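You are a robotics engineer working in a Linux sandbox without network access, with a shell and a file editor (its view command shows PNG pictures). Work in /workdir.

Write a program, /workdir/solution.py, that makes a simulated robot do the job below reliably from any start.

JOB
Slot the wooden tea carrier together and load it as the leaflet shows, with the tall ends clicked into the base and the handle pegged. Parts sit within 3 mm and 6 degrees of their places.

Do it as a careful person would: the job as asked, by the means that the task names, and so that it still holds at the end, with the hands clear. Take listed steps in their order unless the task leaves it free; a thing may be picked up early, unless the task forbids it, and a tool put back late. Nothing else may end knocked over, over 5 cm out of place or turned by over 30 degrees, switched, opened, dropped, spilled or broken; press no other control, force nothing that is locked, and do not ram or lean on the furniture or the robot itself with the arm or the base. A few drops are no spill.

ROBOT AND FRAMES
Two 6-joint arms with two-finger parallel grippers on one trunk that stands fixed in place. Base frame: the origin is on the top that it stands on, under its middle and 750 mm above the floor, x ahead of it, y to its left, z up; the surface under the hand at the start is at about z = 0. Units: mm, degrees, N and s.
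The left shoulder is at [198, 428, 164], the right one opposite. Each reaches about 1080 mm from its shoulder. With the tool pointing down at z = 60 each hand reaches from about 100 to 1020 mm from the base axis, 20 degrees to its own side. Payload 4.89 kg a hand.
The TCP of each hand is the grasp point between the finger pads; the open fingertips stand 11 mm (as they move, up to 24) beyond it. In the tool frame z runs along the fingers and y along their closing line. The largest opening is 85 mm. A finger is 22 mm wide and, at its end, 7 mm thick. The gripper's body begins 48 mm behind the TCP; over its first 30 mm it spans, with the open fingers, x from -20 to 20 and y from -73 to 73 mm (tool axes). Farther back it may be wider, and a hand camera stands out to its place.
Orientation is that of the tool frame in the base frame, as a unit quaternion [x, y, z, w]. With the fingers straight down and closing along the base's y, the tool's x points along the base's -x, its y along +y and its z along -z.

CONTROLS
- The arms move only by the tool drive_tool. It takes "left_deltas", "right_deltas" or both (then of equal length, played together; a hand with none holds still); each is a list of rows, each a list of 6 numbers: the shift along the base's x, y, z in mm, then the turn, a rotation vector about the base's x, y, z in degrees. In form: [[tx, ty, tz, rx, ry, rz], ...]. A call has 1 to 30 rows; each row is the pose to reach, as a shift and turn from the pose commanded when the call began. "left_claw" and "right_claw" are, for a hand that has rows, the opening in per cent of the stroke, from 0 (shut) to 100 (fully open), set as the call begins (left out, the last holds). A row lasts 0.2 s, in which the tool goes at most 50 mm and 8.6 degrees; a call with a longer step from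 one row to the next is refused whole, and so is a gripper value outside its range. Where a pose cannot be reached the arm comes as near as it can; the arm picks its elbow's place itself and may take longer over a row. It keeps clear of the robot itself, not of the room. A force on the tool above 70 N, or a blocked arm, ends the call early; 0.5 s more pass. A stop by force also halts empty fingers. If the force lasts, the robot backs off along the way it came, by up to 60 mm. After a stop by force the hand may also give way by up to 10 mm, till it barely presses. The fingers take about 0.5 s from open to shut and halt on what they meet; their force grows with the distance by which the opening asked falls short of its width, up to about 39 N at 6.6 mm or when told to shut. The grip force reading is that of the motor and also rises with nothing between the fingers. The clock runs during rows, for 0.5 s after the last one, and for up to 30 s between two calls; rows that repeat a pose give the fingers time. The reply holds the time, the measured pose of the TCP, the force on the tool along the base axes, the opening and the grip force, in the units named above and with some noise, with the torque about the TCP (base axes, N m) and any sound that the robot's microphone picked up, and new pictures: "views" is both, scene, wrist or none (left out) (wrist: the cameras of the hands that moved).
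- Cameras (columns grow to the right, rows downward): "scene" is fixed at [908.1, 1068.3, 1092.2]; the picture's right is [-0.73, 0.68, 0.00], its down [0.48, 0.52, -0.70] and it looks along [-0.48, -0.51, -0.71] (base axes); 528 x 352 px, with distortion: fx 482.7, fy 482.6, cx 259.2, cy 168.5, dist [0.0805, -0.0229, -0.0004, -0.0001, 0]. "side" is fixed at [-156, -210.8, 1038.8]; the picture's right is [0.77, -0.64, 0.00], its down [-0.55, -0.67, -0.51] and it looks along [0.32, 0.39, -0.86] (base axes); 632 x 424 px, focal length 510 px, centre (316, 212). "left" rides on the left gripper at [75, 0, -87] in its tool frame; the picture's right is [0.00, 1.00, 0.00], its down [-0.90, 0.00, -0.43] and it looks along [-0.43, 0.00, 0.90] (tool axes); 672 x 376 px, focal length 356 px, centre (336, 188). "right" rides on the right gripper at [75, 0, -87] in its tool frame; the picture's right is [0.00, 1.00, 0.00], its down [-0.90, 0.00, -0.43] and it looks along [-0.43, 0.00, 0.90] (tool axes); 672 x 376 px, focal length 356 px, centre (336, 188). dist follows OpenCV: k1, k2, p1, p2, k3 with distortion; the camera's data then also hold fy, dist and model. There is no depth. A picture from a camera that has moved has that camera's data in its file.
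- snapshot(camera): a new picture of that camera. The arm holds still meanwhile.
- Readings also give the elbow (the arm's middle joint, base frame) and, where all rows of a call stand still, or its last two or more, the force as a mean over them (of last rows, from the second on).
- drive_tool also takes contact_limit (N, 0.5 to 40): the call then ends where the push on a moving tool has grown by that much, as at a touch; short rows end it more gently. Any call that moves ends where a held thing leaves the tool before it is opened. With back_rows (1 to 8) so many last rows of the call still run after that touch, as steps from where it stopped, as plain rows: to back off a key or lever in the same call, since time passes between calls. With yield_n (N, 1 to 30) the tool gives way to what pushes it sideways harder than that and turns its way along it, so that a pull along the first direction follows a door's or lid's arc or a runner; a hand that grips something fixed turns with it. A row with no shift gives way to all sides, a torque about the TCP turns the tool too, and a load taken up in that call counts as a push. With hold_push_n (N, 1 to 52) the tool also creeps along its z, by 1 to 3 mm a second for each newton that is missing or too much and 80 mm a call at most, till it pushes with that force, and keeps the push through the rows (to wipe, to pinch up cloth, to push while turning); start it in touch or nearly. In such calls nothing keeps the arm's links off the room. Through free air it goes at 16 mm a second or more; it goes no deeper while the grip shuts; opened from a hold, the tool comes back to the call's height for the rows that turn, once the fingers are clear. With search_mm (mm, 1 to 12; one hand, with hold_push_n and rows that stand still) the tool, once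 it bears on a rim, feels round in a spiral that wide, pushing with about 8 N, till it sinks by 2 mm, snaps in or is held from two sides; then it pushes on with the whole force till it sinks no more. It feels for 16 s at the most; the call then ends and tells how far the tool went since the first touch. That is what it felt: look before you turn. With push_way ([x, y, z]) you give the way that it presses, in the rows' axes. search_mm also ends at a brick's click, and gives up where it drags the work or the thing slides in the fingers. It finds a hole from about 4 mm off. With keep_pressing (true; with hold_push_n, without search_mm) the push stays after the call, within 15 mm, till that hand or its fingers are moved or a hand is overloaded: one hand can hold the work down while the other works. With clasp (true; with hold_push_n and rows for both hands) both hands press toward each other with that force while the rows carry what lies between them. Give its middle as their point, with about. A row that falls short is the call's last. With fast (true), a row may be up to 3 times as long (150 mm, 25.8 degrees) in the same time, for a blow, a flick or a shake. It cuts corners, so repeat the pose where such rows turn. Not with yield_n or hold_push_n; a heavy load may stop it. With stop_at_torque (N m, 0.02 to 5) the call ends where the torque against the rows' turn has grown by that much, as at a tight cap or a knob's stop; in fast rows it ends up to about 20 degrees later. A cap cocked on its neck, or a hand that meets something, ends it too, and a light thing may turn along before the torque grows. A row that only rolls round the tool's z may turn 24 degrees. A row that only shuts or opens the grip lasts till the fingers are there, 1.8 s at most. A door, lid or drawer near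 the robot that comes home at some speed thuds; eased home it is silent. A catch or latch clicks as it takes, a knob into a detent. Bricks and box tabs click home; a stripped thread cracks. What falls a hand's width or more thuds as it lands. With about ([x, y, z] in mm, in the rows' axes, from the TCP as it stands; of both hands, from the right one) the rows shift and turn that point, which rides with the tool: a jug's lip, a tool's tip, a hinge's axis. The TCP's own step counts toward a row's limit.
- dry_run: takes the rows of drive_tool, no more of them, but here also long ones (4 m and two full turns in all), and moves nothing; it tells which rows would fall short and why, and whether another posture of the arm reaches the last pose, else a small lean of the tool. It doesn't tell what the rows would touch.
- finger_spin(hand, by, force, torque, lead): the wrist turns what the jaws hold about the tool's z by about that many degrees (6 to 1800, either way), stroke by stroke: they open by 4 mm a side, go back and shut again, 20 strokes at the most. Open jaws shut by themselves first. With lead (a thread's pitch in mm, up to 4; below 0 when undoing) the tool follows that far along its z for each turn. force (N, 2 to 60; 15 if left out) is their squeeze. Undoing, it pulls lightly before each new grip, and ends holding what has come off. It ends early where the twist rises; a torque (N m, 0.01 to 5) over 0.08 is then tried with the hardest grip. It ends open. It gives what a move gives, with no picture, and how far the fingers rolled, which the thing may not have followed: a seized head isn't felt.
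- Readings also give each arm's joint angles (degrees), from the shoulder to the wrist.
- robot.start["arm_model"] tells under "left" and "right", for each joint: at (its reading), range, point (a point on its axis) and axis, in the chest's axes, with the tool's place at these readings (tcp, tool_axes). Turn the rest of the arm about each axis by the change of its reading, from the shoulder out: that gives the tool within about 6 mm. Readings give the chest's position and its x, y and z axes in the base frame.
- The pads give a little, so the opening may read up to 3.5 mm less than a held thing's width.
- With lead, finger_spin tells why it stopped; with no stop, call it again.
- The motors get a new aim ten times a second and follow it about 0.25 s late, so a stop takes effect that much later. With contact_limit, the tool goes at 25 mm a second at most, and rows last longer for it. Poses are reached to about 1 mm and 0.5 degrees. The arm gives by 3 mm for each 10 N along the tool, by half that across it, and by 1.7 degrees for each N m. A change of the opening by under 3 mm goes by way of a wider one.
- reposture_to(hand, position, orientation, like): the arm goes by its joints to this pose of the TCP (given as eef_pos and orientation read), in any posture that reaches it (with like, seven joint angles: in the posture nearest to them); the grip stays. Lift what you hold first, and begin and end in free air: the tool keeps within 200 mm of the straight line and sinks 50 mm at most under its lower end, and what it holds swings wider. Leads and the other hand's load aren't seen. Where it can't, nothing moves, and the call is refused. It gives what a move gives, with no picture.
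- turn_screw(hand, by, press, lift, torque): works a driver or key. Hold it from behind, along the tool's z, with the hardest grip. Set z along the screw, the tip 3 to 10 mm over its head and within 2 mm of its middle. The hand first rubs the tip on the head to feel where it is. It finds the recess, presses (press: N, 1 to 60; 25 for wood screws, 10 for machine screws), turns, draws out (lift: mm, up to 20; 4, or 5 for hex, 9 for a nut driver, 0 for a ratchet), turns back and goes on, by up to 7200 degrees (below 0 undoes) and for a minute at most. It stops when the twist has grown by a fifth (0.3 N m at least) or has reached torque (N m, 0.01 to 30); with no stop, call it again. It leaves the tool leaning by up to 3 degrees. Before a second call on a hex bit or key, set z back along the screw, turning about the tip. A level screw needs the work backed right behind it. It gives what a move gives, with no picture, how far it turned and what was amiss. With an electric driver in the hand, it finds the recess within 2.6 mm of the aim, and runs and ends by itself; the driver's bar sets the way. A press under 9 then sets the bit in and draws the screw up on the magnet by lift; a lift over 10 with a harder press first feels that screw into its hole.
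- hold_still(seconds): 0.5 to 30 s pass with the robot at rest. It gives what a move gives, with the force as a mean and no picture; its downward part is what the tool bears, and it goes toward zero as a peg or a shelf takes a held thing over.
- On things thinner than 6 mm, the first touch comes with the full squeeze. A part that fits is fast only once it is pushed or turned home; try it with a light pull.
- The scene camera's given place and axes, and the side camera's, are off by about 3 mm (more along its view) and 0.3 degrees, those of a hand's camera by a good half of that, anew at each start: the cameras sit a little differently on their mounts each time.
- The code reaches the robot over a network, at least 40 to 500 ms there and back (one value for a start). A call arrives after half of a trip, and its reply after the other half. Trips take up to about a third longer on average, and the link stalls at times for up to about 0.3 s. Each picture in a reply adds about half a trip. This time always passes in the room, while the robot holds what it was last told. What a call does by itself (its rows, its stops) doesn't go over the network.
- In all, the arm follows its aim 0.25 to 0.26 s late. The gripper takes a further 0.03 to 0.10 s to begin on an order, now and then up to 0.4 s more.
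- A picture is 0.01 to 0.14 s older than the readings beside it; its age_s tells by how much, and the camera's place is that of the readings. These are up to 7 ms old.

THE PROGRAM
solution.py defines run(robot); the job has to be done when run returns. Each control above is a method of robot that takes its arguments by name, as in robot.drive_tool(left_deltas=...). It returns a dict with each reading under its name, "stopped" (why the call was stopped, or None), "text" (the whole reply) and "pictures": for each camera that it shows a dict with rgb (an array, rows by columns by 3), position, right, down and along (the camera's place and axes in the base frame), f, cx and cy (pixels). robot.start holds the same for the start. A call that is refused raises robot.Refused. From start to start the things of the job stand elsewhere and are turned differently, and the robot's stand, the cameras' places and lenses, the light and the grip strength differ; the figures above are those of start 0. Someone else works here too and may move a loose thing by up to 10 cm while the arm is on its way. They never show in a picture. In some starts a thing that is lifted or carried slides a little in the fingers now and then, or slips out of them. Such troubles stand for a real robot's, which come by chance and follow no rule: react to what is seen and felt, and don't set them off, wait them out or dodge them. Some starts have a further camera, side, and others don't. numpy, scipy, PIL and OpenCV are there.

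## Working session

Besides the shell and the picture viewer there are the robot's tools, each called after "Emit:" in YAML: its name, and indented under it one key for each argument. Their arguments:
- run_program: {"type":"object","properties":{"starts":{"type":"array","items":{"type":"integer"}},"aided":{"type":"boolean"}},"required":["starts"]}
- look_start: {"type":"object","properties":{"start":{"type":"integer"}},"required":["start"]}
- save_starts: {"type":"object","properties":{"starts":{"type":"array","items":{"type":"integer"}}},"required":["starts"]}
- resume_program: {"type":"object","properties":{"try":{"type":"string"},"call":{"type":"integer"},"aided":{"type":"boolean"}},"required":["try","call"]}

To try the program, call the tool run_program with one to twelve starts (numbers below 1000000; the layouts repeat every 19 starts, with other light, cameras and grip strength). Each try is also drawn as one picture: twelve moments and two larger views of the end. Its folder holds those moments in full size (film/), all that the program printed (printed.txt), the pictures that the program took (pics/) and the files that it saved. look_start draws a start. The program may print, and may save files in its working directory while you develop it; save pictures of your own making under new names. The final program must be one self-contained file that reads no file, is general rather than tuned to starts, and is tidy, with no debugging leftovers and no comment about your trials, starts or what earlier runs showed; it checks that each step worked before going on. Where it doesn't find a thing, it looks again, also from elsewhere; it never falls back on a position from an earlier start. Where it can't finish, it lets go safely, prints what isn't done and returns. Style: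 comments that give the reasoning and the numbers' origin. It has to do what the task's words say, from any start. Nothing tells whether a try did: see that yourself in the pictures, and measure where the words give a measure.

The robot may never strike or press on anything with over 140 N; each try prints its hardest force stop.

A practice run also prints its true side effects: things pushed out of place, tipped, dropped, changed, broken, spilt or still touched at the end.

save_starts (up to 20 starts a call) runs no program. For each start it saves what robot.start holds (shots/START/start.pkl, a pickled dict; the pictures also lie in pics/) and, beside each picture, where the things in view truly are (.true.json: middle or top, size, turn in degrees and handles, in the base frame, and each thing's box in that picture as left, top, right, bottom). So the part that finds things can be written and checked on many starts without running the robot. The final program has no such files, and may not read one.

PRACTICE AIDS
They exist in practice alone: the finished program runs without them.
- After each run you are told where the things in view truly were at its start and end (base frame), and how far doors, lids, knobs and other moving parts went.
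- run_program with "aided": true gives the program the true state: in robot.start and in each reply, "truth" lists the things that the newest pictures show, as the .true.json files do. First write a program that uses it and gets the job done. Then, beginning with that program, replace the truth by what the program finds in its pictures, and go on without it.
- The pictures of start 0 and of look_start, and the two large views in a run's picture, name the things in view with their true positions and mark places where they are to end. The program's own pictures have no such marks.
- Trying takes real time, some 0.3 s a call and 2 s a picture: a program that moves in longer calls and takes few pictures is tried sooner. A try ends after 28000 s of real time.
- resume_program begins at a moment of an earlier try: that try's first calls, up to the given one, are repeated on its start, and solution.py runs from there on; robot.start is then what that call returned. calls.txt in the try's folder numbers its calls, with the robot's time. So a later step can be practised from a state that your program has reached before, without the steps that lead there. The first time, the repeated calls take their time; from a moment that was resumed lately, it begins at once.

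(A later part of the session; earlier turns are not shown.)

```bash
cd /workdir; cat src/d_vision.py
```

```text
# ---------------------------------------------------------------------------------------------
# Seeing: edge models fitted to the hand cameras' pictures
# ---------------------------------------------------------------------------------------------

LINEAR = ((np.arange(256) / 255) ** 2.2).astype(np.float32)  # grey levels as light


def edge_field(rgb):
    """Edge directions as doubled angles, so that an edge's two polarities agree. Contrast is
    relative, for shaded parts to count, and saturates well above the picture's grain."""
    levels = cv2.GaussianBlur(np.log(rgb.astype(np.float32) + 14), (0, 0), 0.8)
    gx, gy = (cv2.Sobel(levels, -1, *order, ksize=3) / 8 for order in ((1, 0), (0, 1)))
    xx, yy, xy = (np.sum(a * b, 2) for a, b in ((gx, gx), (gy, gy), (gx, gy)))
    floor = max(0.06 ** 2, 9 * np.median(xx + yy))
    return np.dstack([xx - yy, 2 * xy]) / (xx + yy + floor)[..., None]


class Sight:
    """What a hand's camera can see from a tool pose, with both arms in its way."""

    def __init__(self, arm, other, tool, q, picture):
        self.arm, self.mount, self.correction = arm, tool @ arm.lens, arm.eye
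        self.f, self.size = picture["f"], np.array(picture["rgb"].shape[1::-1])
        self.centre = np.array([picture["cx"], picture["cy"]]) - 0.5  # as an array index
        self.hands = [Thing(hand_shape(round(arm.gap)), tool),
                      Thing(hand_shape(round(other.gap)), other.tool)]
        self.links = np.concatenate(arm.link_balls(q)[0][:3] + other.link_balls(other.q)[0], 1)[0]

    @property
    def camera(self):
        return self.mount @ self.correction

    def project(self, points):
        """Array indices (column, row) of points; far outside for those behind the camera."""
        local = apply(inv(self.camera), points)
        return self.centre + self.f * local[..., :2] / np.maximum(local[..., 2:], 1e-3)

    def inside(self, pixels, border=2):
        return np.all((pixels > border) & (pixels < self.size - 1 - border), -1)

    def sees(self, points, things, own=None):
        """Which points are in the picture and not behind the robot or one of the things."""
        seen = self.inside(self.project(points), 5)
        seen[seen] = in_sight(self.camera[:3, 3], points[seen], [*self.hands, *things], self.links, own)
        return seen


class View(Sight):
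    """A hand camera's picture."""

    def __init__(self, arm, other, picture):
        super().__init__(arm, other, arm.tool, arm.q, picture)
        self.rgb = np.ascontiguousarray(picture["rgb"])
        self.light = LINEAR[self.rgb]
        self.field = edge_field(self.rgb)

    def edge_peaks(self, pixels, normals, reach):
        """Along each normal, the offsets and strengths of the four clearest colour steps."""
        offsets = np.arange(-reach - 1.5, reach + 1.6, 0.5)
        grid = pixels[:, None] + offsets[:, None] * normals[:, None]
        along = normals[:, None, ::-1] * (1, -1)
        profile = sum(cv2.remap(self.light, (grid + k * along).astype(np.float32), None,
                                cv2.INTER_CUBIC, borderMode=cv2.BORDER_REPLICATE) for k in (-1, 0, 1)) / 3
        profile = np.maximum(profile, 0)
        # A step is placed in linear light, where blur does not shift it, and weighed in grey levels.
        rise = norm(profile[:, 2:] - profile[:, :-2])
        grey = norm(np.sqrt(profile[:, 2:] + 0.002) - np.sqrt(profile[:, :-2] + 0.002))
        before, at, after = rise[:, :-2], rise[:, 1:-1], rise[:, 2:]
        strength = np.where((at >= before) & (at > after), grey[:, 1:-1], 0)
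        where = offsets[2:-2] + 0.25 * (before - after) / np.minimum(before - 2 * at + after, -1e-9)
        best = np.argsort(-strength, 1)[:, :4]
        return np.take_along_axis(where, best, 1), np.take_along_axis(strength, best, 1)


def in_sight(eye, points, things, balls, own=None):
    """Which points the eye sees past the things and the balls. The points lie on `own`."""
    seen = np.ones(len(points), bool)
    rays = points - eye
    lengths = norm(rays)
    rays = rays / lengths[:, None]

    def passing(centres):
        """How near each ray comes to each centre."""
        ahead = (centres - eye) @ rays.T
        nearest = np.clip(ahead, 0, lengths)
        return np.sqrt(np.maximum(norm(centres - eye)[:, None] ** 2 - nearest * (2 * ahead - nearest), 0))

    if len(balls):
        seen &= np.all(passing(balls[:, :3]) > balls[:, 3:], 0)
    for thing in things:
        near = seen & (passing(thing.middle[None])[0] < thing.shape.radius)
        if near.any():
            to_thing = inv(thing.pose)
            local = apply(to_thing, eye), apply(to_thing, points[near])
            grow = 1.5 if thing is not own else -4.0 if thing.shape.round else -1.0
            seen[near] = ~np.any([solid.hides(*local, grow) for solid in thing.shape.solids], 0)
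    return seen


def edges_in(view, members, things):
    """Points and tangents of the members' edges that the view shows apart from each other."""
    found = []
    for number, thing in enumerate(members):
        points, tangents, edge = thing.shape.edges_seen_from(apply(inv(thing.pose), view.camera[:3, 3]))
        # A peg's shaft is dark, and does not show against the table.
        seen = (points[:, 2] > PEG_SHAFT) | (thing.shape is not PEG or thing.pose[2, 3] > 60)
        points = apply(thing.pose, points)
        seen &= view.sees(points, {*things, *members}, thing)
        found.append(np.c_[points, tangents @ thing.pose[:3, :3].T, edge + 1000 * number][seen])
    found = np.vstack(found)
    pixels = view.project(found[:, :3])
    ahead = view.project(found[:, :3] + found[:, 3:6]) - pixels
    scale = view.f / norm(found[:, :3] - view.camera[:3, 3])
    keep = norm(ahead) > 0.25 * scale  # not seen end-on
    return found[keep, :3], found[keep, 3:6], found[keep, 6]


def picture_normals(view, points, tangents):
    pixels = view.project(points)
    return pixels, unit(view.project(points + tangents) - pixels)[..., ::-1] * (1, -1)


class Body:
    """Things that move as one in a fit. `spread` is how far they may be off: shifts and turns
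    in the axes of `frame`. Riders move along, but their edges do not count."""

    def __init__(self, members, spread=(1,) * 6, frame=None, riders=()):
        self.members, self.spread = members, np.maximum(spread, 1e-3)
        # Rebuilt from six numbers, since rounding errors in a rotation would grow from fit to fit.
        self.frame = self.prior = twist(untwist(members[0].pose if frame is None else frame))
        self.offsets = {thing: twist(untwist(inv(self.frame) @ thing.pose)) for thing in (*members, *riders)}

    def shift(self, step):
        self.place(self.frame @ twist(step))

    def place(self, frame):
        self.frame = frame
        for thing, offset in self.offsets.items():
            thing.pose = frame @ offset


def levelled(group):
    """The body of the carrier or of a rack, set flat on the table. In a fit it may rise by
    about 1 mm, as the arms' readings are off by that much from place to place."""
    loose = [thing for thing in group if thing.shape.round or thing.shape is BAR]
    body = Body([thing for thing in group if thing not in loose], [4, 4, 1, 0.1, 0.1, 2], riders=loose)
    body.prior = pose(*body.frame[:2, 3], 0, yaw_of(body.frame))
    body.place(body.prior)
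    return body


class Mount:
    """Views whose cameras move as one in a fit, by about so many mm and degrees."""

    def __init__(self, views, shift=2.0, turn=0.35):  # what mounts and readings are off by
        self.views, self.spread = views, np.repeat([shift, turn], 3)
        self.frame = self.prior = np.eye(4)

    def shift(self, step):
        self.frame = self.frame @ twist(step)
        for view in self.views:
            view.correction = view.correction @ twist(step)


def mounts_for(views, arm):
    """Lets each view shift by itself, so that it tells only how things stand to each other. The
    views of `arm` stay nearly as they are: they tie the things to that arm's readings."""
    return [Mount([view], 0.2, 0.05) if view.arm is arm else Mount([view]) for view in views]


def fit(views, bodies, things, mounts=(), doubt=(2.0, 1.0, 0.5)):
    """Moves the bodies and the mounts until the bodies' edges lie on those in the views. `doubt`
    is how many pixels the edges may be off, round by round."""
    movers = [*bodies, *mounts]
    spread = np.concatenate([mover.spread for mover in movers])
    for blur in doubt:
        sightings = []
        for body, view in itertools.product(bodies, views):
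            points, tangents, edges = edges_in(view, body.members, things)
            if len(points):
                pixels, normals = picture_normals(view, points, tangents)
                offsets, strengths = view.edge_peaks(pixels, normals, np.ceil(2.5 * blur + 0.5))
                sightings.append((body, view, apply(inv(body.frame), points), normals,
                                  np.sum(pixels * normals, 1)[:, None] + offsets,
                                  strengths ** 2 / (strengths ** 2 + 0.04 ** 2) * (strengths + 0.1),
                                  crowded(pixels, normals, edges)))
        for _ in range(6):
            off = np.concatenate([untwist(inv(mover.prior) @ mover.frame) for mover in movers])
            normal, right = np.diag(spread ** -2.0), -off / spread ** 2
            for body, view, local, normals, peaks, strengths, crowd in sightings:
                to_camera = inv(view.camera) @ body.frame
                seen = apply(to_camera, local)
                pixels = view.centre + view.f * seen[:, :2] / seen[:, 2:]
                misses = peaks - np.sum(pixels * normals, 1)[:, None]
                likely = strengths * np.exp(-0.5 * (misses / blur) ** 2)
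                miss = np.take_along_axis(misses, likely.argmax(1)[:, None], 1)[:, 0]
                weight = likely.max(1) / (likely.max(1) + 0.05) * np.where(crowd, 0.15, 1) / (0.3 + blur) ** 2
                slope = view.f / seen[:, 2:] * np.c_[normals, -np.sum(normals * seen[:, :2], 1) / seen[:, 2]]
                in_body = slope @ to_camera[:3, :3]
                rows = np.zeros((len(miss), len(movers), 6))
                rows[:, movers.index(body)] = np.c_[in_body, np.radians(np.cross(local, in_body))]
                for mount in mounts:
                    if view in mount.views:
                        rows[:, movers.index(mount)] = -np.c_[slope, np.radians(np.cross(seen, slope))]
                rows = rows.reshape(len(miss), -1)
                normal += rows.T * weight @ rows
                right += rows.T @ (weight * miss)
            for mover, step in zip(movers, np.linalg.solve(normal, right).reshape(-1, 6)):
                mover.shift(step)


def crowded(pixels, normals, edges):
    """Which edge points have another edge running beside them, too near to tell the two apart."""
    first, second = cKDTree(pixels).query_pairs(7, output_type="ndarray").T
    beside = ((edges[first] != edges[second]) & (np.abs(np.sum(normals[first] * normals[second], 1)) > 0.95)
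              & (np.abs(np.sum((pixels[first] - pixels[second]) * normals[first], 1)) < 2.2)
              & (np.abs(np.sum((pixels[first] - pixels[second]) * normals[first], 1)) > 0.5))
    return np.isin(np.arange(len(pixels)), np.r_[first[beside], second[beside]])


def agreement(view, points, tangents, changes, blur=0.0):
    """How well the picture's edges run along the given ones after each of the pose changes:
    the sum over the points, from -1 to 1 each, and the number of points in the picture."""
    field = cv2.GaussianBlur(view.field, (0, 0), blur) if blur else view.field
    sums, counts = np.zeros((2, len(changes)))
    to_camera = (inv(view.camera) @ changes).astype(np.float32)
    points, tangents = np.c_[points, np.ones(len(points))].T.astype(np.float32), tangents.T.astype(np.float32)
    for start in range(0, len(changes), 2000):
        part = np.s_[start:start + 2000]
        p, t = to_camera[part, :3] @ points, to_camera[part, :3, :3] @ tangents
        depth = np.maximum(p[:, 2], 1e-3)
        u, v = p[:, 0] / depth, p[:, 1] / depth
        du, dv = t[:, 0] - u * t[:, 2], t[:, 1] - v * t[:, 2]
        u, v = (np.float32(c) + np.float32(view.f) * w for c, w in zip(view.centre, (u, v)))
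        found = cv2.remap(field, u, v, cv2.INTER_LINEAR)
        sums[part] = np.sum((found[..., 0] * (dv * dv - du * du) - found[..., 1] * 2 * du * dv)
                            / (du * du + dv * dv + 1e-6), 1)
        counts[part] = np.sum((u > 0) & (u < view.size[0] - 1) & (v > 0) & (v < view.size[1] - 1), 1)
    return sums, counts


def grid_of(ranges, steps):
    """Pose changes on a grid: six half-ranges and steps, for shifts and turns."""
    axes = [np.arange(-(r // s), r // s + 0.5) * s if r else [0.0] for r, s in zip(ranges, steps)]
    return twist(np.stack(np.meshgrid(*axes, indexing="ij"), -1).reshape(-1, 6))


def scan(views, body, things, ranges, pixels=1.5):
    """Puts the body at the pose on a grid where its edges agree best, so that a fit does not
    settle on a neighbouring edge."""
    middle = body.members[0].middle
    step = pixels * min(norm(view.camera[:3, 3] - middle) / view.f for view in views)
    lever = max(norm(t.middle - body.frame[:3, 3]) + 0.7 * t.shape.radius for t in body.members)
    changes = grid_of(ranges, [step] * 3 + [np.degrees(step / lever)] * 3)
    frames = body.frame @ changes
    total = np.zeros((2, len(frames)))
    for view in views:
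        points, tangents, _ = edges_in(view, body.members, things)
        if len(points):
            few = np.s_[::1 + len(points) // 160]
            total += agreement(view, points[few], tangents[few], frames @ inv(body.frame), pixels / 2)
    # Long edges agree as well after a shift along them, so of near equals the nearer one wins.
    scores = total[0] / (total[1] + 10) - 0.03 * norm(changes[:, :3, 3]) / max(*ranges[:3], 1)
    body.place(frames[scores.argmax()])
    body.prior = body.frame


def support(views, members, things):
    """The mean agreement of the members' edges with the views where they now stand; it tends
    to 0 where few of them are in sight."""
    total = np.zeros(2)
    for view in views:
        points, tangents, _ = edges_in(view, members, things)
        if len(points):
            total += np.ravel(agreement(view, points, tangents, np.eye(4)[None]))
    return total[0] / (total[1] + 8)
```

```bash
cd /workdir; cat src/e_find.py
```

```text
# ---------------------------------------------------------------------------------------------
# Finding things anywhere on the table
# ---------------------------------------------------------------------------------------------

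TABLE = (-100.0, 740.0), (-640.0, 920.0)  # x and y of the part that is searched
# Edges agree by 0.5 to 0.9 where a thing is, by 0.3 if it is far and dim, and by 0.45 at the
# most where another thing mimics it from afar.
DOUBTFUL, PRESENT, SURE = 0.25, 0.38, 0.55

# Colours as ranges of log(red / blue) and log(red / green), wide enough for the cameras' casts.
TINTS = {CUP: ((-0.2, 0.6), (-0.2, 0.2)), CREAMER: ((-0.25, 0.9), (-0.2, 0.4)),
         POT: ((-2, -0.15), (-1, 0)), LID: ((-2, -0.3), (-1, -0.1)),
         PEG: ((0.3, 1.6), (0.1, 0.7)), RAIL: ((0.3, 2), (0.42, 2))}


def ring_points(radius, z):
    return [(radius * np.cos(a), radius * np.sin(a), z) for a in np.arange(12) * np.pi / 6]


SKINS = {CUP: ring_points(26, 68), CREAMER: ring_points(21, 74), POT: ring_points(25, 58),
         LID: ring_points(18, 8), PEG: ring_points(2, 40), RAIL: beads((-100, 0, 41), (100, 0, 41), 20)}


def right_colour(views, thing, things):
    """Whether a thing has its colour in most of the views that show it."""
    if thing.shape not in TINTS:
        return True
    points, tints = apply(thing.pose, SKINS[thing.shape]), []
    for view in views:
        seen = view.sees(points, [other for other in things if other is not thing])
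        columns, rows = np.round(view.project(points[seen])).astype(int).T
        levels = np.log(view.rgb[rows, columns] + 14.0)
        tints += list(levels[:, :1] - levels[:, [2, 1]])
    low, high = np.transpose(TINTS[thing.shape])
    return len(tints) > 0 and np.mean(np.all((tints > low) & (tints < high), 1)) > 0.4


class Chart:
    """The views redrawn on the table's grid as if all in them lay at one height. What truly
    lies at that height falls on the same cells in all of them."""

    def __init__(self, views, things, height, region, cell=2.0):
        self.cell = cell
        self.xs, self.ys = (np.arange(low, high, cell) for low, high in region)
        points = np.stack(np.meshgrid(self.xs, self.ys, [height]), -1)[:, :, 0]
        self.edges = np.zeros(points.shape[:2], np.complex64)
        self.count = np.zeros(points.shape[:2], np.float32)
        self.warmth = np.zeros(points.shape[:2], np.float32)  # red above blue, as of bare wood
        for view in views:
            coarse = points[2::5, 2::5]
            seen = view.sees(coarse.reshape(-1, 3), things).reshape(coarse.shape[:2])
            seen = cv2.resize(seen.astype(np.float32), points.shape[1::-1]) > 0.7
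            if seen.any():
                box = ndimage.find_objects(seen.astype(int))[0]
                rgb = cv2.remap(view.rgb, view.project(points[box]).astype(np.float32), None,
                                cv2.INTER_LINEAR, borderMode=cv2.BORDER_REPLICATE)
                self.edges[box] += seen[box] * (edge_field(rgb) @ (1, 1j))
                self.warmth[box] += seen[box] * (rgb[..., 0].astype(float) - rgb[..., 2])
                self.count[box] += seen[box]

    def agreement(self, points, tangents):
        """For a pattern of edges put down at each cell: the summed agreement, and the count."""
        cells = np.round(points[:, :2] / self.cell).astype(int)
        reach = np.abs(cells).max()
        kernel = np.zeros((2 * reach + 1, 2 * reach + 1), np.complex64)
        kernel[cells[:, 1] + reach, cells[:, 0] + reach] = -(tangents[:, :2] @ (1, 1j)) ** 2

        def spread(values, weights):
            return cv2.filter2D(np.ascontiguousarray(values), -1, np.ascontiguousarray(weights),
                                borderType=cv2.BORDER_CONSTANT)

        return np.array([spread(self.edges.real, kernel.real) + spread(self.edges.imag, kernel.imag),
                         spread(self.count, np.abs(kernel))])

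    def peaks(self, scores, least, yaws=0):
        """Poses on the table where the scores are highest for 12 mm around, the best first."""
        tops = (scores == ndimage.maximum_filter(scores, int(24 / self.cell))) & (scores > least)
        rows, columns = np.argwhere(tops)[np.argsort(-scores[tops])[:80]].T
        yaws = np.broadcast_to(yaws, scores.shape)[rows, columns]
        return [pose(x, y, 0, yaw) for x, y, yaw in zip(self.xs[columns], self.ys[rows], yaws)]


class Kit:
    """Things that stand together, as (shape, pose in the first one's frame); the heights of
    their clearest edges, and the turn after which they look the same."""

    def __init__(self, members, heights, period=0, number=1):
        self.members, self.heights, self.period, self.number = members, heights, period, number
        self.shape = members[0][0]

    def at(self, frame):
        group = [Thing(shape, frame @ offset) for shape, offset in self.members]
        for thing in group:
            thing.group, thing.fallen = group, tilt_of(frame) > 45
        return group

    def pattern(self, height):
        """Points and tangents of the level top edges at one height."""
        rows = [np.c_[apply(offset, shape.samples[:, :3]), shape.samples[:, 3:6] @ offset[:3, :3].T]
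                [np.maximum(shape.samples[:, 8], shape.samples[:, 11]) > 0.9] for shape, offset in self.members]
        rows = np.vstack(rows)
        rows = rows[np.abs(rows[:, 2] - height) < 1.5]
        return rows[:, :3], rows[:, 3:]


HERE = np.eye(4)
KITS = [Kit([(BASE, HERE)], [18], 180),
        Kit([(END_RACK, HERE)] + [(TALL_END if abs(y) > 20 else CROSS, pose(0, y, RACK_FLOOR))
                                  for y in (-60, -20, 20, 60)], [18, 57], 180),
        Kit([(RAIL_RACK, HERE)] + [(CENTRE if y < 0 else RAIL, pose(0, y, RACK_FLOOR))
                                   for y in (-40, 0, 40)], [18, 47], 360),
        Kit([(BAR, pose(z=BAR_REST))], [38], 180), Kit([(BAR_RACK, HERE)], [24], 180),
        Kit([(CUP, HERE)], [68], number=4), Kit([(POT, HERE)], [58]), Kit([(LID, HERE)], [10, 26]),
        Kit([(CREAMER, HERE)], [74]), Kit([(PEG, HERE)], [], number=2)]
LYING = pose(z=7, pitch=90) @ pose(z=-36)  # a peg on its side, about the middle of its head


def edge_guesses(views, things, kit, region):
    """A list, in a list, of the poses at which a kit's top edges agree best with the charts."""
    layers = [(Chart(views, things, height, region, 3.5 if kit.period else 2.0), *kit.pattern(height))
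              for height in kit.heights]
    chart = layers[0][0]
    best, best_yaw = np.full(chart.count.shape, -1.0), np.zeros(chart.count.shape)
    for yaw in np.arange(0, min(kit.period, 180) or 1, 3.0):
        turn = pose(yaw=yaw)
        total, count = sum(layer.agreement(apply(turn, points), apply(turn, tangents))
                           for layer, points, tangents in layers)
        scores = total / (count + 0.5 * sum(len(points) for _, points, _ in layers))
        best_yaw[scores > best] = yaw
        best = np.maximum(best, scores)
    return [chart.peaks(best, 0.1, best_yaw)]


def peg_guesses(views, things, region):
    """Lists of poses of a standing and of a lying peg, where a spot of its head's size is warmer
    than its surroundings. It is too small to be told by its edges alone."""
    guesses = []
    for height, posture in ((40, HERE), (7, LYING)):
        chart = Chart(views, things, height, region)
        spot, around = (cv2.GaussianBlur(chart.warmth, (0, 0), width / chart.cell)
                        / (cv2.GaussianBlur(chart.count, (0, 0), width / chart.cell) + 0.2) for width in (4, 14))
        guesses.append([at @ posture for at in chart.peaks((spot - around) * (chart.count > 0), 6)])
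    return guesses


def overlaps(thing, others):
    """Whether a thing would stand inside one of the others."""
    low, high = thing.shape.low, thing.shape.high
    core = [(low + high) / 2 + (high - low) * np.array(share) for share in itertools.product(
        (-0.3, 0, 0.3), (-0.3, 0, 0.3), (-0.4, 0, 0.3))]
    return gaps_to(others, np.c_[apply(thing.pose, core), np.ones(len(core))][None])[0] < 0


def fit_on_table(views, group, things, reach, swing):
    """Fits things that stand or lie on the table as one, within `reach` mm and `swing` degrees
    of their poses, and returns how well their edges then agree."""
    first = group[0]
    frame = pose(*(apply(first.pose, (0, 0, 36)) if first.shape is PEG else first.middle)[:2])
    body = Body(group, [4, 4, 0, 0, 0, swing and 10], frame)
    scan(views, body, things, [reach, reach, 0, 0, 0, swing])
    fit(views, [body], things)
    return support(views, group, things)


def sightings(views, things, kit, region=TABLE):
    """(agreement, things) for the places among the known things where a kit seems to stand,
    the likeliest first."""
    found = []
    for guesses in edge_guesses(views, things, kit, region) if kit.heights else peg_guesses(views, things, region):
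        free = (guess for guess in guesses if not overlaps(kit.at(guess)[0], things))
        for guess in itertools.islice(free, kit.number + (1 if kit.period else 3)):
            swing = 180 if kit.shape is CREAMER or tilt_of(guess) > 45 else 3 if kit.period else 0
            for turn in (0, 180) if kit.period == 360 else (0,):
                group = kit.at(guess @ pose(yaw=turn))
                score = fit_on_table(views, group, things, 5, swing)
                if all(right_colour(views, thing, things + group) for thing in group):
                    found.append((score, group))
    return sorted(found, key=lambda sighting: -sighting[0])


def find_leaflet(views):
    """The leaflet, as the place of a white border with something darker outside; or None."""
    def border(inset):
        up = np.array([0.5, 0, 0.866])
        corners = [up * v + Y * u for u, v in ((inset - 210, 300), (inset - 210, inset),
                                               (210 - inset, inset), (210 - inset, 300))]
        return np.vstack([np.linspace(start, end, 11) for start, end in zip(corners, corners[1:])])

    frames = pose(520, 140) @ grid_of([140, 600, 0, 0, 0, 12], [8, 12, 1, 1, 1, 3])
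    total = np.zeros((2, len(frames)))
    for view in views:
        white = view.rgb.min(2) / np.float32(255)
        for part in np.array_split(np.arange(len(frames)), 8):
            inner, outer = (view.project(border(inset) @ frames[part, :3, :3].transpose(0, 2, 1)
                                         + frames[part, None, :3, 3]).astype(np.float32) for inset in (10, -10))
            seen = view.inside(inner) & view.inside(outer)
            step = cv2.remap(white, inner, None, cv2.INTER_LINEAR) - cv2.remap(white, outer, None, cv2.INTER_LINEAR)
            total[:, part] += np.sum(step * seen, 1), np.sum(seen, 1)
    leaflet = Thing(LEAFLET, frames[np.argmax(total[0] / (total[1] + 20))])
    return leaflet if fit_on_table(views, [leaflet], [], 14, 3) > PRESENT else None


def find_in_hand(views, body, things):
    """Puts a held thing, whose body has the tool's frame, where it shows best. Between the pads
    it can only slide and turn in their plane; a small slide is likelier than a large one."""
    start, swing, tried = body.frame, body.spread[4], []
    for ranges, pixels in (([8, 0, 8, 0, 1.5 * swing, 0], 2.5), ([24, 0, 18, 0, 12 * swing, 0], 4.5)):
        body.place(start)
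        scan(views, body, things, ranges, pixels)
        scan(views, body, things, [2, 0, 2, 0, swing / 2, 0], 1.2)
        tried.append((support(views, body.members, things) - 0.1 * len(tried), body.frame))
        if tried[0][0] > SURE:
            break
    body.place(max(tried, key=lambda option: option[0])[1])
    body.prior = body.frame


def without_known(view, things):
    """A copy of a view that keeps only the edges which the known things do not account for."""
    solid = [thing for thing in things if thing.shape.round or thing.shape in (LEAFLET, MAST)]
    pixels = np.stack(np.meshgrid(*(np.arange(1.5, size, 4) for size in view.size)), -1)
    rays = apply(view.camera, np.insert((pixels - view.centre) / view.f, 2, 1, 2) * 1500).reshape(-1, 3)
    free = in_sight(view.camera[:3, 3], rays, [*view.hands, *solid], view.links).reshape(pixels.shape[:2])
    free = cv2.resize(ndimage.minimum_filter(free, 2).astype(np.uint8), view.size)
    for thing in (thing for thing in things if thing not in solid and len(thing.shape.samples)):
        for pixel in view.project(edges_in(view, [thing], things)[0]):
            cv2.circle(free, np.round(pixel).astype(int), 3, 0, -1)
    view = copy.copy(view)
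    view.field = view.field * free[..., None]
    view.field -= cv2.GaussianBlur(view.field, (0, 0), 25) * free[..., None]  # the table's grain
    return view


def strewn(shape, region, count, random):
    """Poses of a thing's middle in which it may have come to rest. Half of them are flat on one
    side, and most have their lowest point on the table, or on the base or a rack."""
    flat = Rotation.from_rotvec(random.uniform(-np.pi, np.pi, (count, 1)) * Z)
    flat *= Rotation.create_group("O")[random.integers(24, size=count)]
    turns = Rotation.concatenate([flat, Rotation.random(count, random)])
    corners = (shape.corners[::4] if shape.round else shape.corners) - shape.middle
    heights = random.choice([0, 0, 0, 18, 18, 35, 55, 70], 2 * count) - (turns.as_matrix()[:, 2] @ corners.T).min(1)
    return twist(np.c_[random.uniform(*np.transpose(region), (2 * count, 2)), heights, turns.as_rotvec(degrees=True)])


def likely_poses(views, shape, region, random):
    """The poses, any way up, at which a shape's edges agree best with the views. Many guesses each
    climb to their own best, while the views are blurred less and less and the worse ones drop out."""
    eyes = [(300, 0, 300), (300, 0, -300)] if shape.round else [(0, 500, 300), (0, -500, -300)]
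    edges = np.vstack([np.hstack(shape.edges_seen_from(np.array(eye, float))[:2]) for eye in eyes])
    edges[:, :3] -= shape.middle
    half = (shape.high - shape.low) / 2
    strides = np.r_[1, 1, 1, np.degrees(1 / np.sqrt(half @ half - half ** 2))]  # 1 mm at its ends
    middle = np.r_[np.mean(region, 1), 0]

    def scores(poses, blur):
        some, total = edges[::1 + int(len(edges) * blur / 300)], np.zeros((2, len(poses)))
        for view in views:
            eye, facing = view.camera[:3, 3], poses
            if shape.round:  # its contour is that for an eye on its x, so it is spun toward the eye
                local = np.einsum("nij,ni->nj", poses[:, :3, :3], eye - poses[:, :3, 3])
                facing = poses @ twist(np.degrees(np.arctan2(local[:, 1:2], local[:, :1])) * np.eye(6)[5])
            total += agreement(view, some[:, :3], some[:, 3:], facing, blur * view.f / norm(eye - middle))
        return total[0] / (total[1] + len(some))

    found = []
    for _ in range(int(np.ceil(np.prod(np.ptp(region, 1)) / 200 ** 2))):
        poses = strewn(shape, region, 40000, random)
        found.append(poses[np.argsort(-scores(poses, 6))[:400]])
    poses = np.vstack(found)
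    for keep, blur in ((800, 6), (300, 4), (100, 2.5), (30, 1.5)):
        poses = poses[np.argsort(-scores(poses, blur))[:keep]]
        for _ in range(5):
            steps = random.normal(0, 0.7 * blur, (len(poses), 16, 6)) * strides
            steps[:, 0] = 0
            tries = poses[:, None] @ twist(steps.reshape(-1, 6)).reshape(-1, 16, 4, 4)
            poses = tries[np.arange(len(poses)), scores(tries.reshape(-1, 4, 4), blur).reshape(-1, 16).argmax(1)]
    return poses[np.argsort(-scores(poses, 1.5))]


def fit_fallen(views, thing, things, region, random):
    """Puts a thing that may lie any way up where it shows best in a region, and returns how well
    its edges then agree."""
    shape, tried, results = thing.shape, [], []
    for at in likely_poses([without_known(view, things) for view in views], shape, region, random):
        if len(tried) == 5 or any(norm(at[:3, 3] - T[:3, 3]) < 4 and abs(at[:3, 2] @ T[:3, 2]) > 0.98 for T in tried):
            continue
        tried.append(at)
        for roll in (0, 90) if shape is BAR else (0, 180):  # it looks much the same turned over
            frame = at @ pose(roll=roll)
            thing.pose = frame @ pose(*-shape.middle)
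            body = Body([thing], [4, 4, 4, 5, 5, 5 * (shape is CREAMER or not shape.round)], frame)
            if shape is CREAMER:
                scan(views, body, things, [0, 0, 0, 0, 0, 180])
            fit(views, [body], things, doubt=(3, 2, 1, 0.5))
            sunk = -min(gaps_to([GROUND, *(other for other in things if not other.shape.round)], thing.balls[None])[0], 0)
            if right_colour(views, thing, things):
                results.append((support(views, [thing], things) - 0.01 * max(sunk - 3, 0), thing.pose))
    score, thing.pose = max(results, key=lambda result: result[0], default=(0, thing.pose))
    return score


def canonical(shape, at):
    """Of the poses that look like `at`, the one that the grips are made for: the bar with its
    top up, and a round thing with its y level."""
    if shape is BAR and at[2, 2] < 0:
        return at @ pose(z=14, roll=180)
    if shape.round and shape is not CREAMER:
        return at @ pose(yaw=np.degrees(np.arctan2(at[2, 1], at[2, 0])))
    return at
```

```bash
cd /workdir; cat src/f_eyes.py
```

```text
# ---------------------------------------------------------------------------------------------
# Looking about
# ---------------------------------------------------------------------------------------------

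CAMERA_TILT = 25.5  # of a hand camera's view against the fingers
SURVEY_HEIGHT = 520.0  # 1.5 mm a pixel, so that a peg's head is 10 pixels wide


class Eyes:
    """Takes the cameras where they can see, and keeps the things' poses up to date."""

    def __init__(self, rig):
        self.rig, self.robot = rig, rig.robot
        self.spots = np.array([(x, y, 30.0) for x in range(-90, 671, 40) for y in range(-590, 811, 40)])

    def look(self, arm):
        picture = self.rig.listen(self.robot.snapshot(camera=arm.name))["pictures"][arm.name]
        arm.tool = moved(camera_pose(picture) @ inv(arm.lens), arm.level * Z)  # the newest reading
        if arm.held:
            arm.held.pose = arm.tool @ arm.grip
        return View(arm, self.rig.other(arm), picture)

    def vantages(self, arm, points, distances, downs, heading, subject, runs):
        """Yields (cost, arm, tool pose) from which the arm's camera sees the points, the best first.

        The camera stands at one of the distances, looks down at one of the angles, and as nearly
        along one of the headings as it can. `runs` are what the other arm has to do meanwhile.
        """
        rig, other, middle = self.rig, self.rig.other(arm), points.mean(0)
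        tools, costs = [], []
        for yaw, (i, down), (j, distance) in itertools.product(
                range(0, 360, 15), enumerate(downs), enumerate(distances)):
            # The fingers hang into the picture, so the subject goes 8 degrees below its middle.
            tool = tool_at(0, 0, 0, yaw, 98 - down - CAMERA_TILT)
            eye = middle - distance * pose(yaw=yaw, pitch=down)[:3, 0]
            tools.append(moved(tool, eye - (tool @ arm.lens)[:3, 3]))
            askew = min((abs(wrap(yaw - wanted)) for wanted in heading), default=0)
            costs.append(6 * i + 4 * j + (askew * np.cos(np.radians(down)) / 10) ** 2)
        angles = arm.solve(tools)
        costs = np.array(costs) + 0.04 * norm(angles - arm.q) + (60 if arm.held else 0)
        picture = self.robot.start["pictures"][arm.name]
        things = [thing for thing in rig.things if thing not in subject]
        partner = None if other.held else rig.post(other)  # an empty arm can be sent away
        clear, found = runs and rig.clear_of(other, runs), []
        for k in np.argsort(costs)[:np.isfinite(costs).sum()]:
            while found and found[0][0] <= costs[k]:
                cost, best = heapq.heappop(found)
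                yield cost, arm, tools[best]
            if rig.slack(arm, angles[k], partner=partner)[0] < 3:
                continue
            sight = Sight(arm, other, tools[k], angles[k], picture)
            if not other.held:
                sight.hands.pop()
            hidden = 1 - sight.sees(points, things).mean()
            if hidden < 0.7 and (not runs or clear(angles[k])):
                heapq.heappush(found, (costs[k] + 100 * hidden, k))
        yield from ((cost, arm, tools[k]) for cost, k in sorted(found))

    def view_of(self, arms, points, distances, downs, heading=(), subject=(), runs=()):
        """A picture of the points by whichever of the arms sees them best, in a list that is
        empty if none can."""
        options = [self.vantages(arm, points, distances, downs, heading, subject, runs) for arm in arms]
        for _, arm, tool in itertools.islice(heapq.merge(*options, key=lambda option: option[0]), 6):
            try:
                self.rig.travel(arm, tool, alone=bool(self.rig.other(arm).held))
            except NoWay:
                continue
            return [self.look(arm)]
        return []

    def next_survey_view(self, earlier, region=TABLE):
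        """Takes the picture that adds the most to the earlier ones of a region of the table."""
        rig, options = self.rig, []
        low, high = np.transpose(region)
        spots = self.spots[np.all((self.spots[:, :2] > low) & (self.spots[:, :2] < high), 1)]
        wanted = np.ones(len(spots))
        for view in earlier:
            near = np.minimum(600 / norm(spots - view.camera[:3, 3]), 1) ** 4
            wanted *= 1 - 0.7 * near * view.sees(spots, KEEP_OUT)
        # A shoulder that turns outward sweeps low over the table, where the tall ends may stand.
        wary = not any(thing.shape is TALL_END for thing in rig.things)
        for arm in rig.arms:
            tools = []
            for x, y, yaw, down in itertools.product(range(50, 501, 150), range(-550, 751, 130),
                                                     range(0, 360, 30), (90, 70)):
                tool = tool_at(0, 0, 0, yaw, 98 - down - CAMERA_TILT)
                tools.append(moved(tool, (x, y, SURVEY_HEIGHT) - (tool @ arm.lens)[:3, 3]))
            angles = arm.solve(tools)
            picture = self.robot.start["pictures"][arm.name]
            sight = Sight(arm, rig.other(arm), arm.tool, arm.q, picture)
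            for tool, q in zip(tools, angles):
                if q[0] > (-45 if wary else -120):
                    sight.mount = tool @ arm.lens
                    worth = wanted * np.minimum(600 / norm(spots - sight.mount[:3, 3]), 1) ** 4
                    worth *= sight.inside(sight.project(spots), 15) / (1 + norm(q - arm.q) / 1000)
                    worth *= min([1] + [0.2 + norm(view.mount[:3, 3] - sight.mount[:3, 3]) / 300
                                        for view in earlier])
                    options.append((worth.sum(), worth, arm, tool, q))
        options.sort(key=lambda option: -option[0])
        tried = []
        for most, worth, arm, tool, q in options[:400]:
            if tried and 0.8 * most < max(option[0] for option in tried):
                break
            if rig.slack(arm, q)[0] > 0:
                sight = Sight(arm, rig.other(arm), tool, q, self.robot.start["pictures"][arm.name])
                tried.append((worth[sight.sees(spots, KEEP_OUT)].sum(), arm, tool))
        for _, arm, tool in sorted(tried, key=lambda option: -option[0])[:8]:
            try:
                rig.travel(arm, tool, alone=True)
            except NoWay:
                continue
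            return self.look(arm)
        raise Trouble("no hand can get a further view of the table")

    def calibrate(self, base):
        """Measures how each camera sits on its mount, and each arm's height error.

        The base is the gauge: it must come out the same from above and from two sides, and flat
        on the table.
        """
        rig = self.rig
        corners = apply(base.pose, [(x, y, BASE_TOP) for x in (-134, 0, 134) for y in (-98, 0, 98)])
        for arm in rig.arms:
            toward = np.degrees(np.arctan2(*(base.middle - arm.hub)[1::-1]))
            views = []
            for downs, turn in (((85, 75), 0), ((52, 62, 72), -65), ((52, 62, 72), 65)):
                views += self.view_of([arm], corners, (320, 370, 430), downs, [toward + turn], [base])
            if not views:
                raise Trouble(f"the {arm.name} hand can get no view of the base")
            body = Body([base], [5, 5, 3, 0.3, 0.3, 2])
            scan(views[:1], body, rig.things, [9, 9, 0, 0, 0, 3])
            fit(views, [body], rig.things, [Mount(views)], (4, 2, 1, 0.5, 0.5))
            if support(views, [base], rig.things) < PRESENT:
                raise Trouble("the base is not where it was seen")
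            arm.eye, arm.level = views[0].correction, -base.pose[2, 3]
            arm.tool, arm.aim = moved(arm.tool, arm.level * Z), moved(arm.aim, arm.level * Z)
            base.pose = pose(*base.pose[:2, 3], 0, yaw_of(base.pose))

    def survey(self):
        """Finds all that is on the table, large things first so that they mask the small."""
        rig = self.rig
        for arm in rig.arms:
            rig.line(arm, moved(arm.tool, (420 - arm.tool[2, 3]) * Z))
        rig.things = [Thing(Shape("leaflet's side", [block(400, 800, -700, 900, 0, 280)]), HERE)]
        views, leaflet = [], None
        while len(views) < 7 or leaflet is None:
            if len(views) == 14:
                raise Trouble("the leaflet is nowhere to be seen")
            views.append(self.next_survey_view(views))
            leaflet = find_leaflet(views) if len(views) >= 7 else None
        rig.things = [leaflet]
        for kit in KITS[:2]:
            self.find(kit, views)
        self.calibrate(rig.things[1])
        for view in views:
            view.mount, view.correction = moved(view.mount, view.arm.level * Z), view.arm.eye
        for kit in KITS[2:]:
            bar = [thing for thing in rig.things if thing.shape is BAR]
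            self.find(kit, views, around([bar[0].middle], 150) if kit.shape is BAR_RACK else TABLE)
        centre = [thing for thing in rig.things if thing.shape is CENTRE]
        scan(views, Body(centre), rig.things, [20, 0, 0, 0, 0, 0], 0.7)  # its slot is 40 mm too long

    def find(self, kit, views, region=TABLE, tries=8):
        """Adds the things of a kit that are not yet known. Doubtful ones get a closer look, and
        while one is missing the region is viewed from further places."""
        rig, doubted = self.rig, []
        for _ in range(tries):
            for score, group in sightings(views, KEEP_OUT + rig.things, kit, region) if views else ():
                if score < DOUBTFUL or overlaps(group[0], rig.things + doubted):
                    continue
                if score > SURE or self.closer_look(group):
                    rig.things += group
                    if sum(thing.shape is kit.shape for thing in rig.things) >= kit.number:
                        return group
                else:
                    doubted.append(group[0])
            views.append(self.next_survey_view(views, region))
        raise Trouble(f"a {kit.shape.name} is nowhere to be seen")

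    def find_again(self, group, near):
        """Finds things that were moved or dropped: in the region `near`, else anywhere."""
        first, views = group[0], []
        with self.rig.imagining(without=group):
            for region, count in ((near, 3), (near, 5), (TABLE, 10), (TABLE, 14)):
                while len(views) < count:
                    with self.rig.imagining(besides=[] if first.fallen else group):
                        views.append(self.next_survey_view(views, region))
                    if self.find_standing(group, views, region):
                        return
                if len(group) == 1 and self.find_fallen(first, views, region):
                    return
        raise Trouble(f"the {first.name} is nowhere to be seen")

    def find_standing(self, group, views, region):
        first = group[0]
        kit = next((kit for kit in KITS if kit.shape is first.shape), None)
        if kit is None or first.fallen and first.shape is not PEG:  # a peg is best told by its colour
            return False
        if len(group) > 1:
            kit = Kit([(thing.shape, inv(first.pose) @ thing.pose) for thing in group], kit.heights, 360)
        for score, found in sightings(views, KEEP_OUT + self.rig.things, kit, region)[:1]:
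            if score > SURE or score > DOUBTFUL and self.closer_look(found):
                for thing, twin in zip(group, found):
                    thing.pose, thing.fallen = twin.pose, twin.fallen
                return True
        return False

    def find_fallen(self, thing, views, region):
        """Looks for a thing that may lie any way up, and makes sure of it from three sides."""
        rig, things = self.rig, KEEP_OUT + self.rig.things
        if fit_fallen(views, thing, things, region, rig.random) < DOUBTFUL:
            return False
        with rig.imagining(besides=[thing]):
            close = [view for heading in (0, 120, 240) for view in self.close_view([thing], (58, 68, 48), [heading])]
        region = around([thing.middle], 40)
        if fit_fallen(close if len(close) > 2 else close + views, thing, things, region, rig.random) < PRESENT:
            views += close
            return False
        thing.pose = canonical(thing.shape, thing.pose)
        thing.fallen = tilt_of(thing.pose) > 8 or thing.pose[2, 3] > 4
        if not thing.fallen:
            thing.pose = pose(*thing.pose[:2, 3], 0, yaw_of(thing.pose))
        return True

    def close_view(self, group, downs, heading=()):
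        """A list with a picture of the things' tops by whichever hand sees them best."""
        corners = [apply(thing.pose, thing.shape.box) for thing in group]
        points = np.vstack([some[np.argsort(-some[:, 2])[:4]] for some in corners])
        distances = (300, 350, 420) if group[0].shape.round else (400, 460)
        return self.view_of(self.rig.arms, points, distances, downs, heading, group)

    def closer_look(self, group):
        with self.rig.imagining(besides=group):
            views = self.close_view(group, (70, 85, 55))
        return bool(views) and self.confirm(group, views)

    def locate(self, arm, group):
        """Fits things to a picture from where the hand is, else to one from a better place.
        Returns whether the hands have stayed where they were."""
        if self.confirm(group, [self.look(arm)]):
            return True
        if not self.closer_look(group):
            raise Missing(group)
        return False

    def confirm(self, group, views, reach=9.0):
        """Fits things that stand on the table as one, near where they are believed to be.
        Returns whether they are there; if not, the belief stays."""
        things, before = self.rig.things, [thing.pose for thing in group]
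        first = group[0]
        swing = 3 if not first.shape.round else 12 if tilt_of(first.pose) > 20 else 180 * (first.shape is CREAMER)
        if (fit_on_table(views, group, things, reach, swing) > PRESENT
                and right_colour(views, first, things)):
            return True
        for thing, old in zip(group, before):
            thing.pose = old
        return False
```

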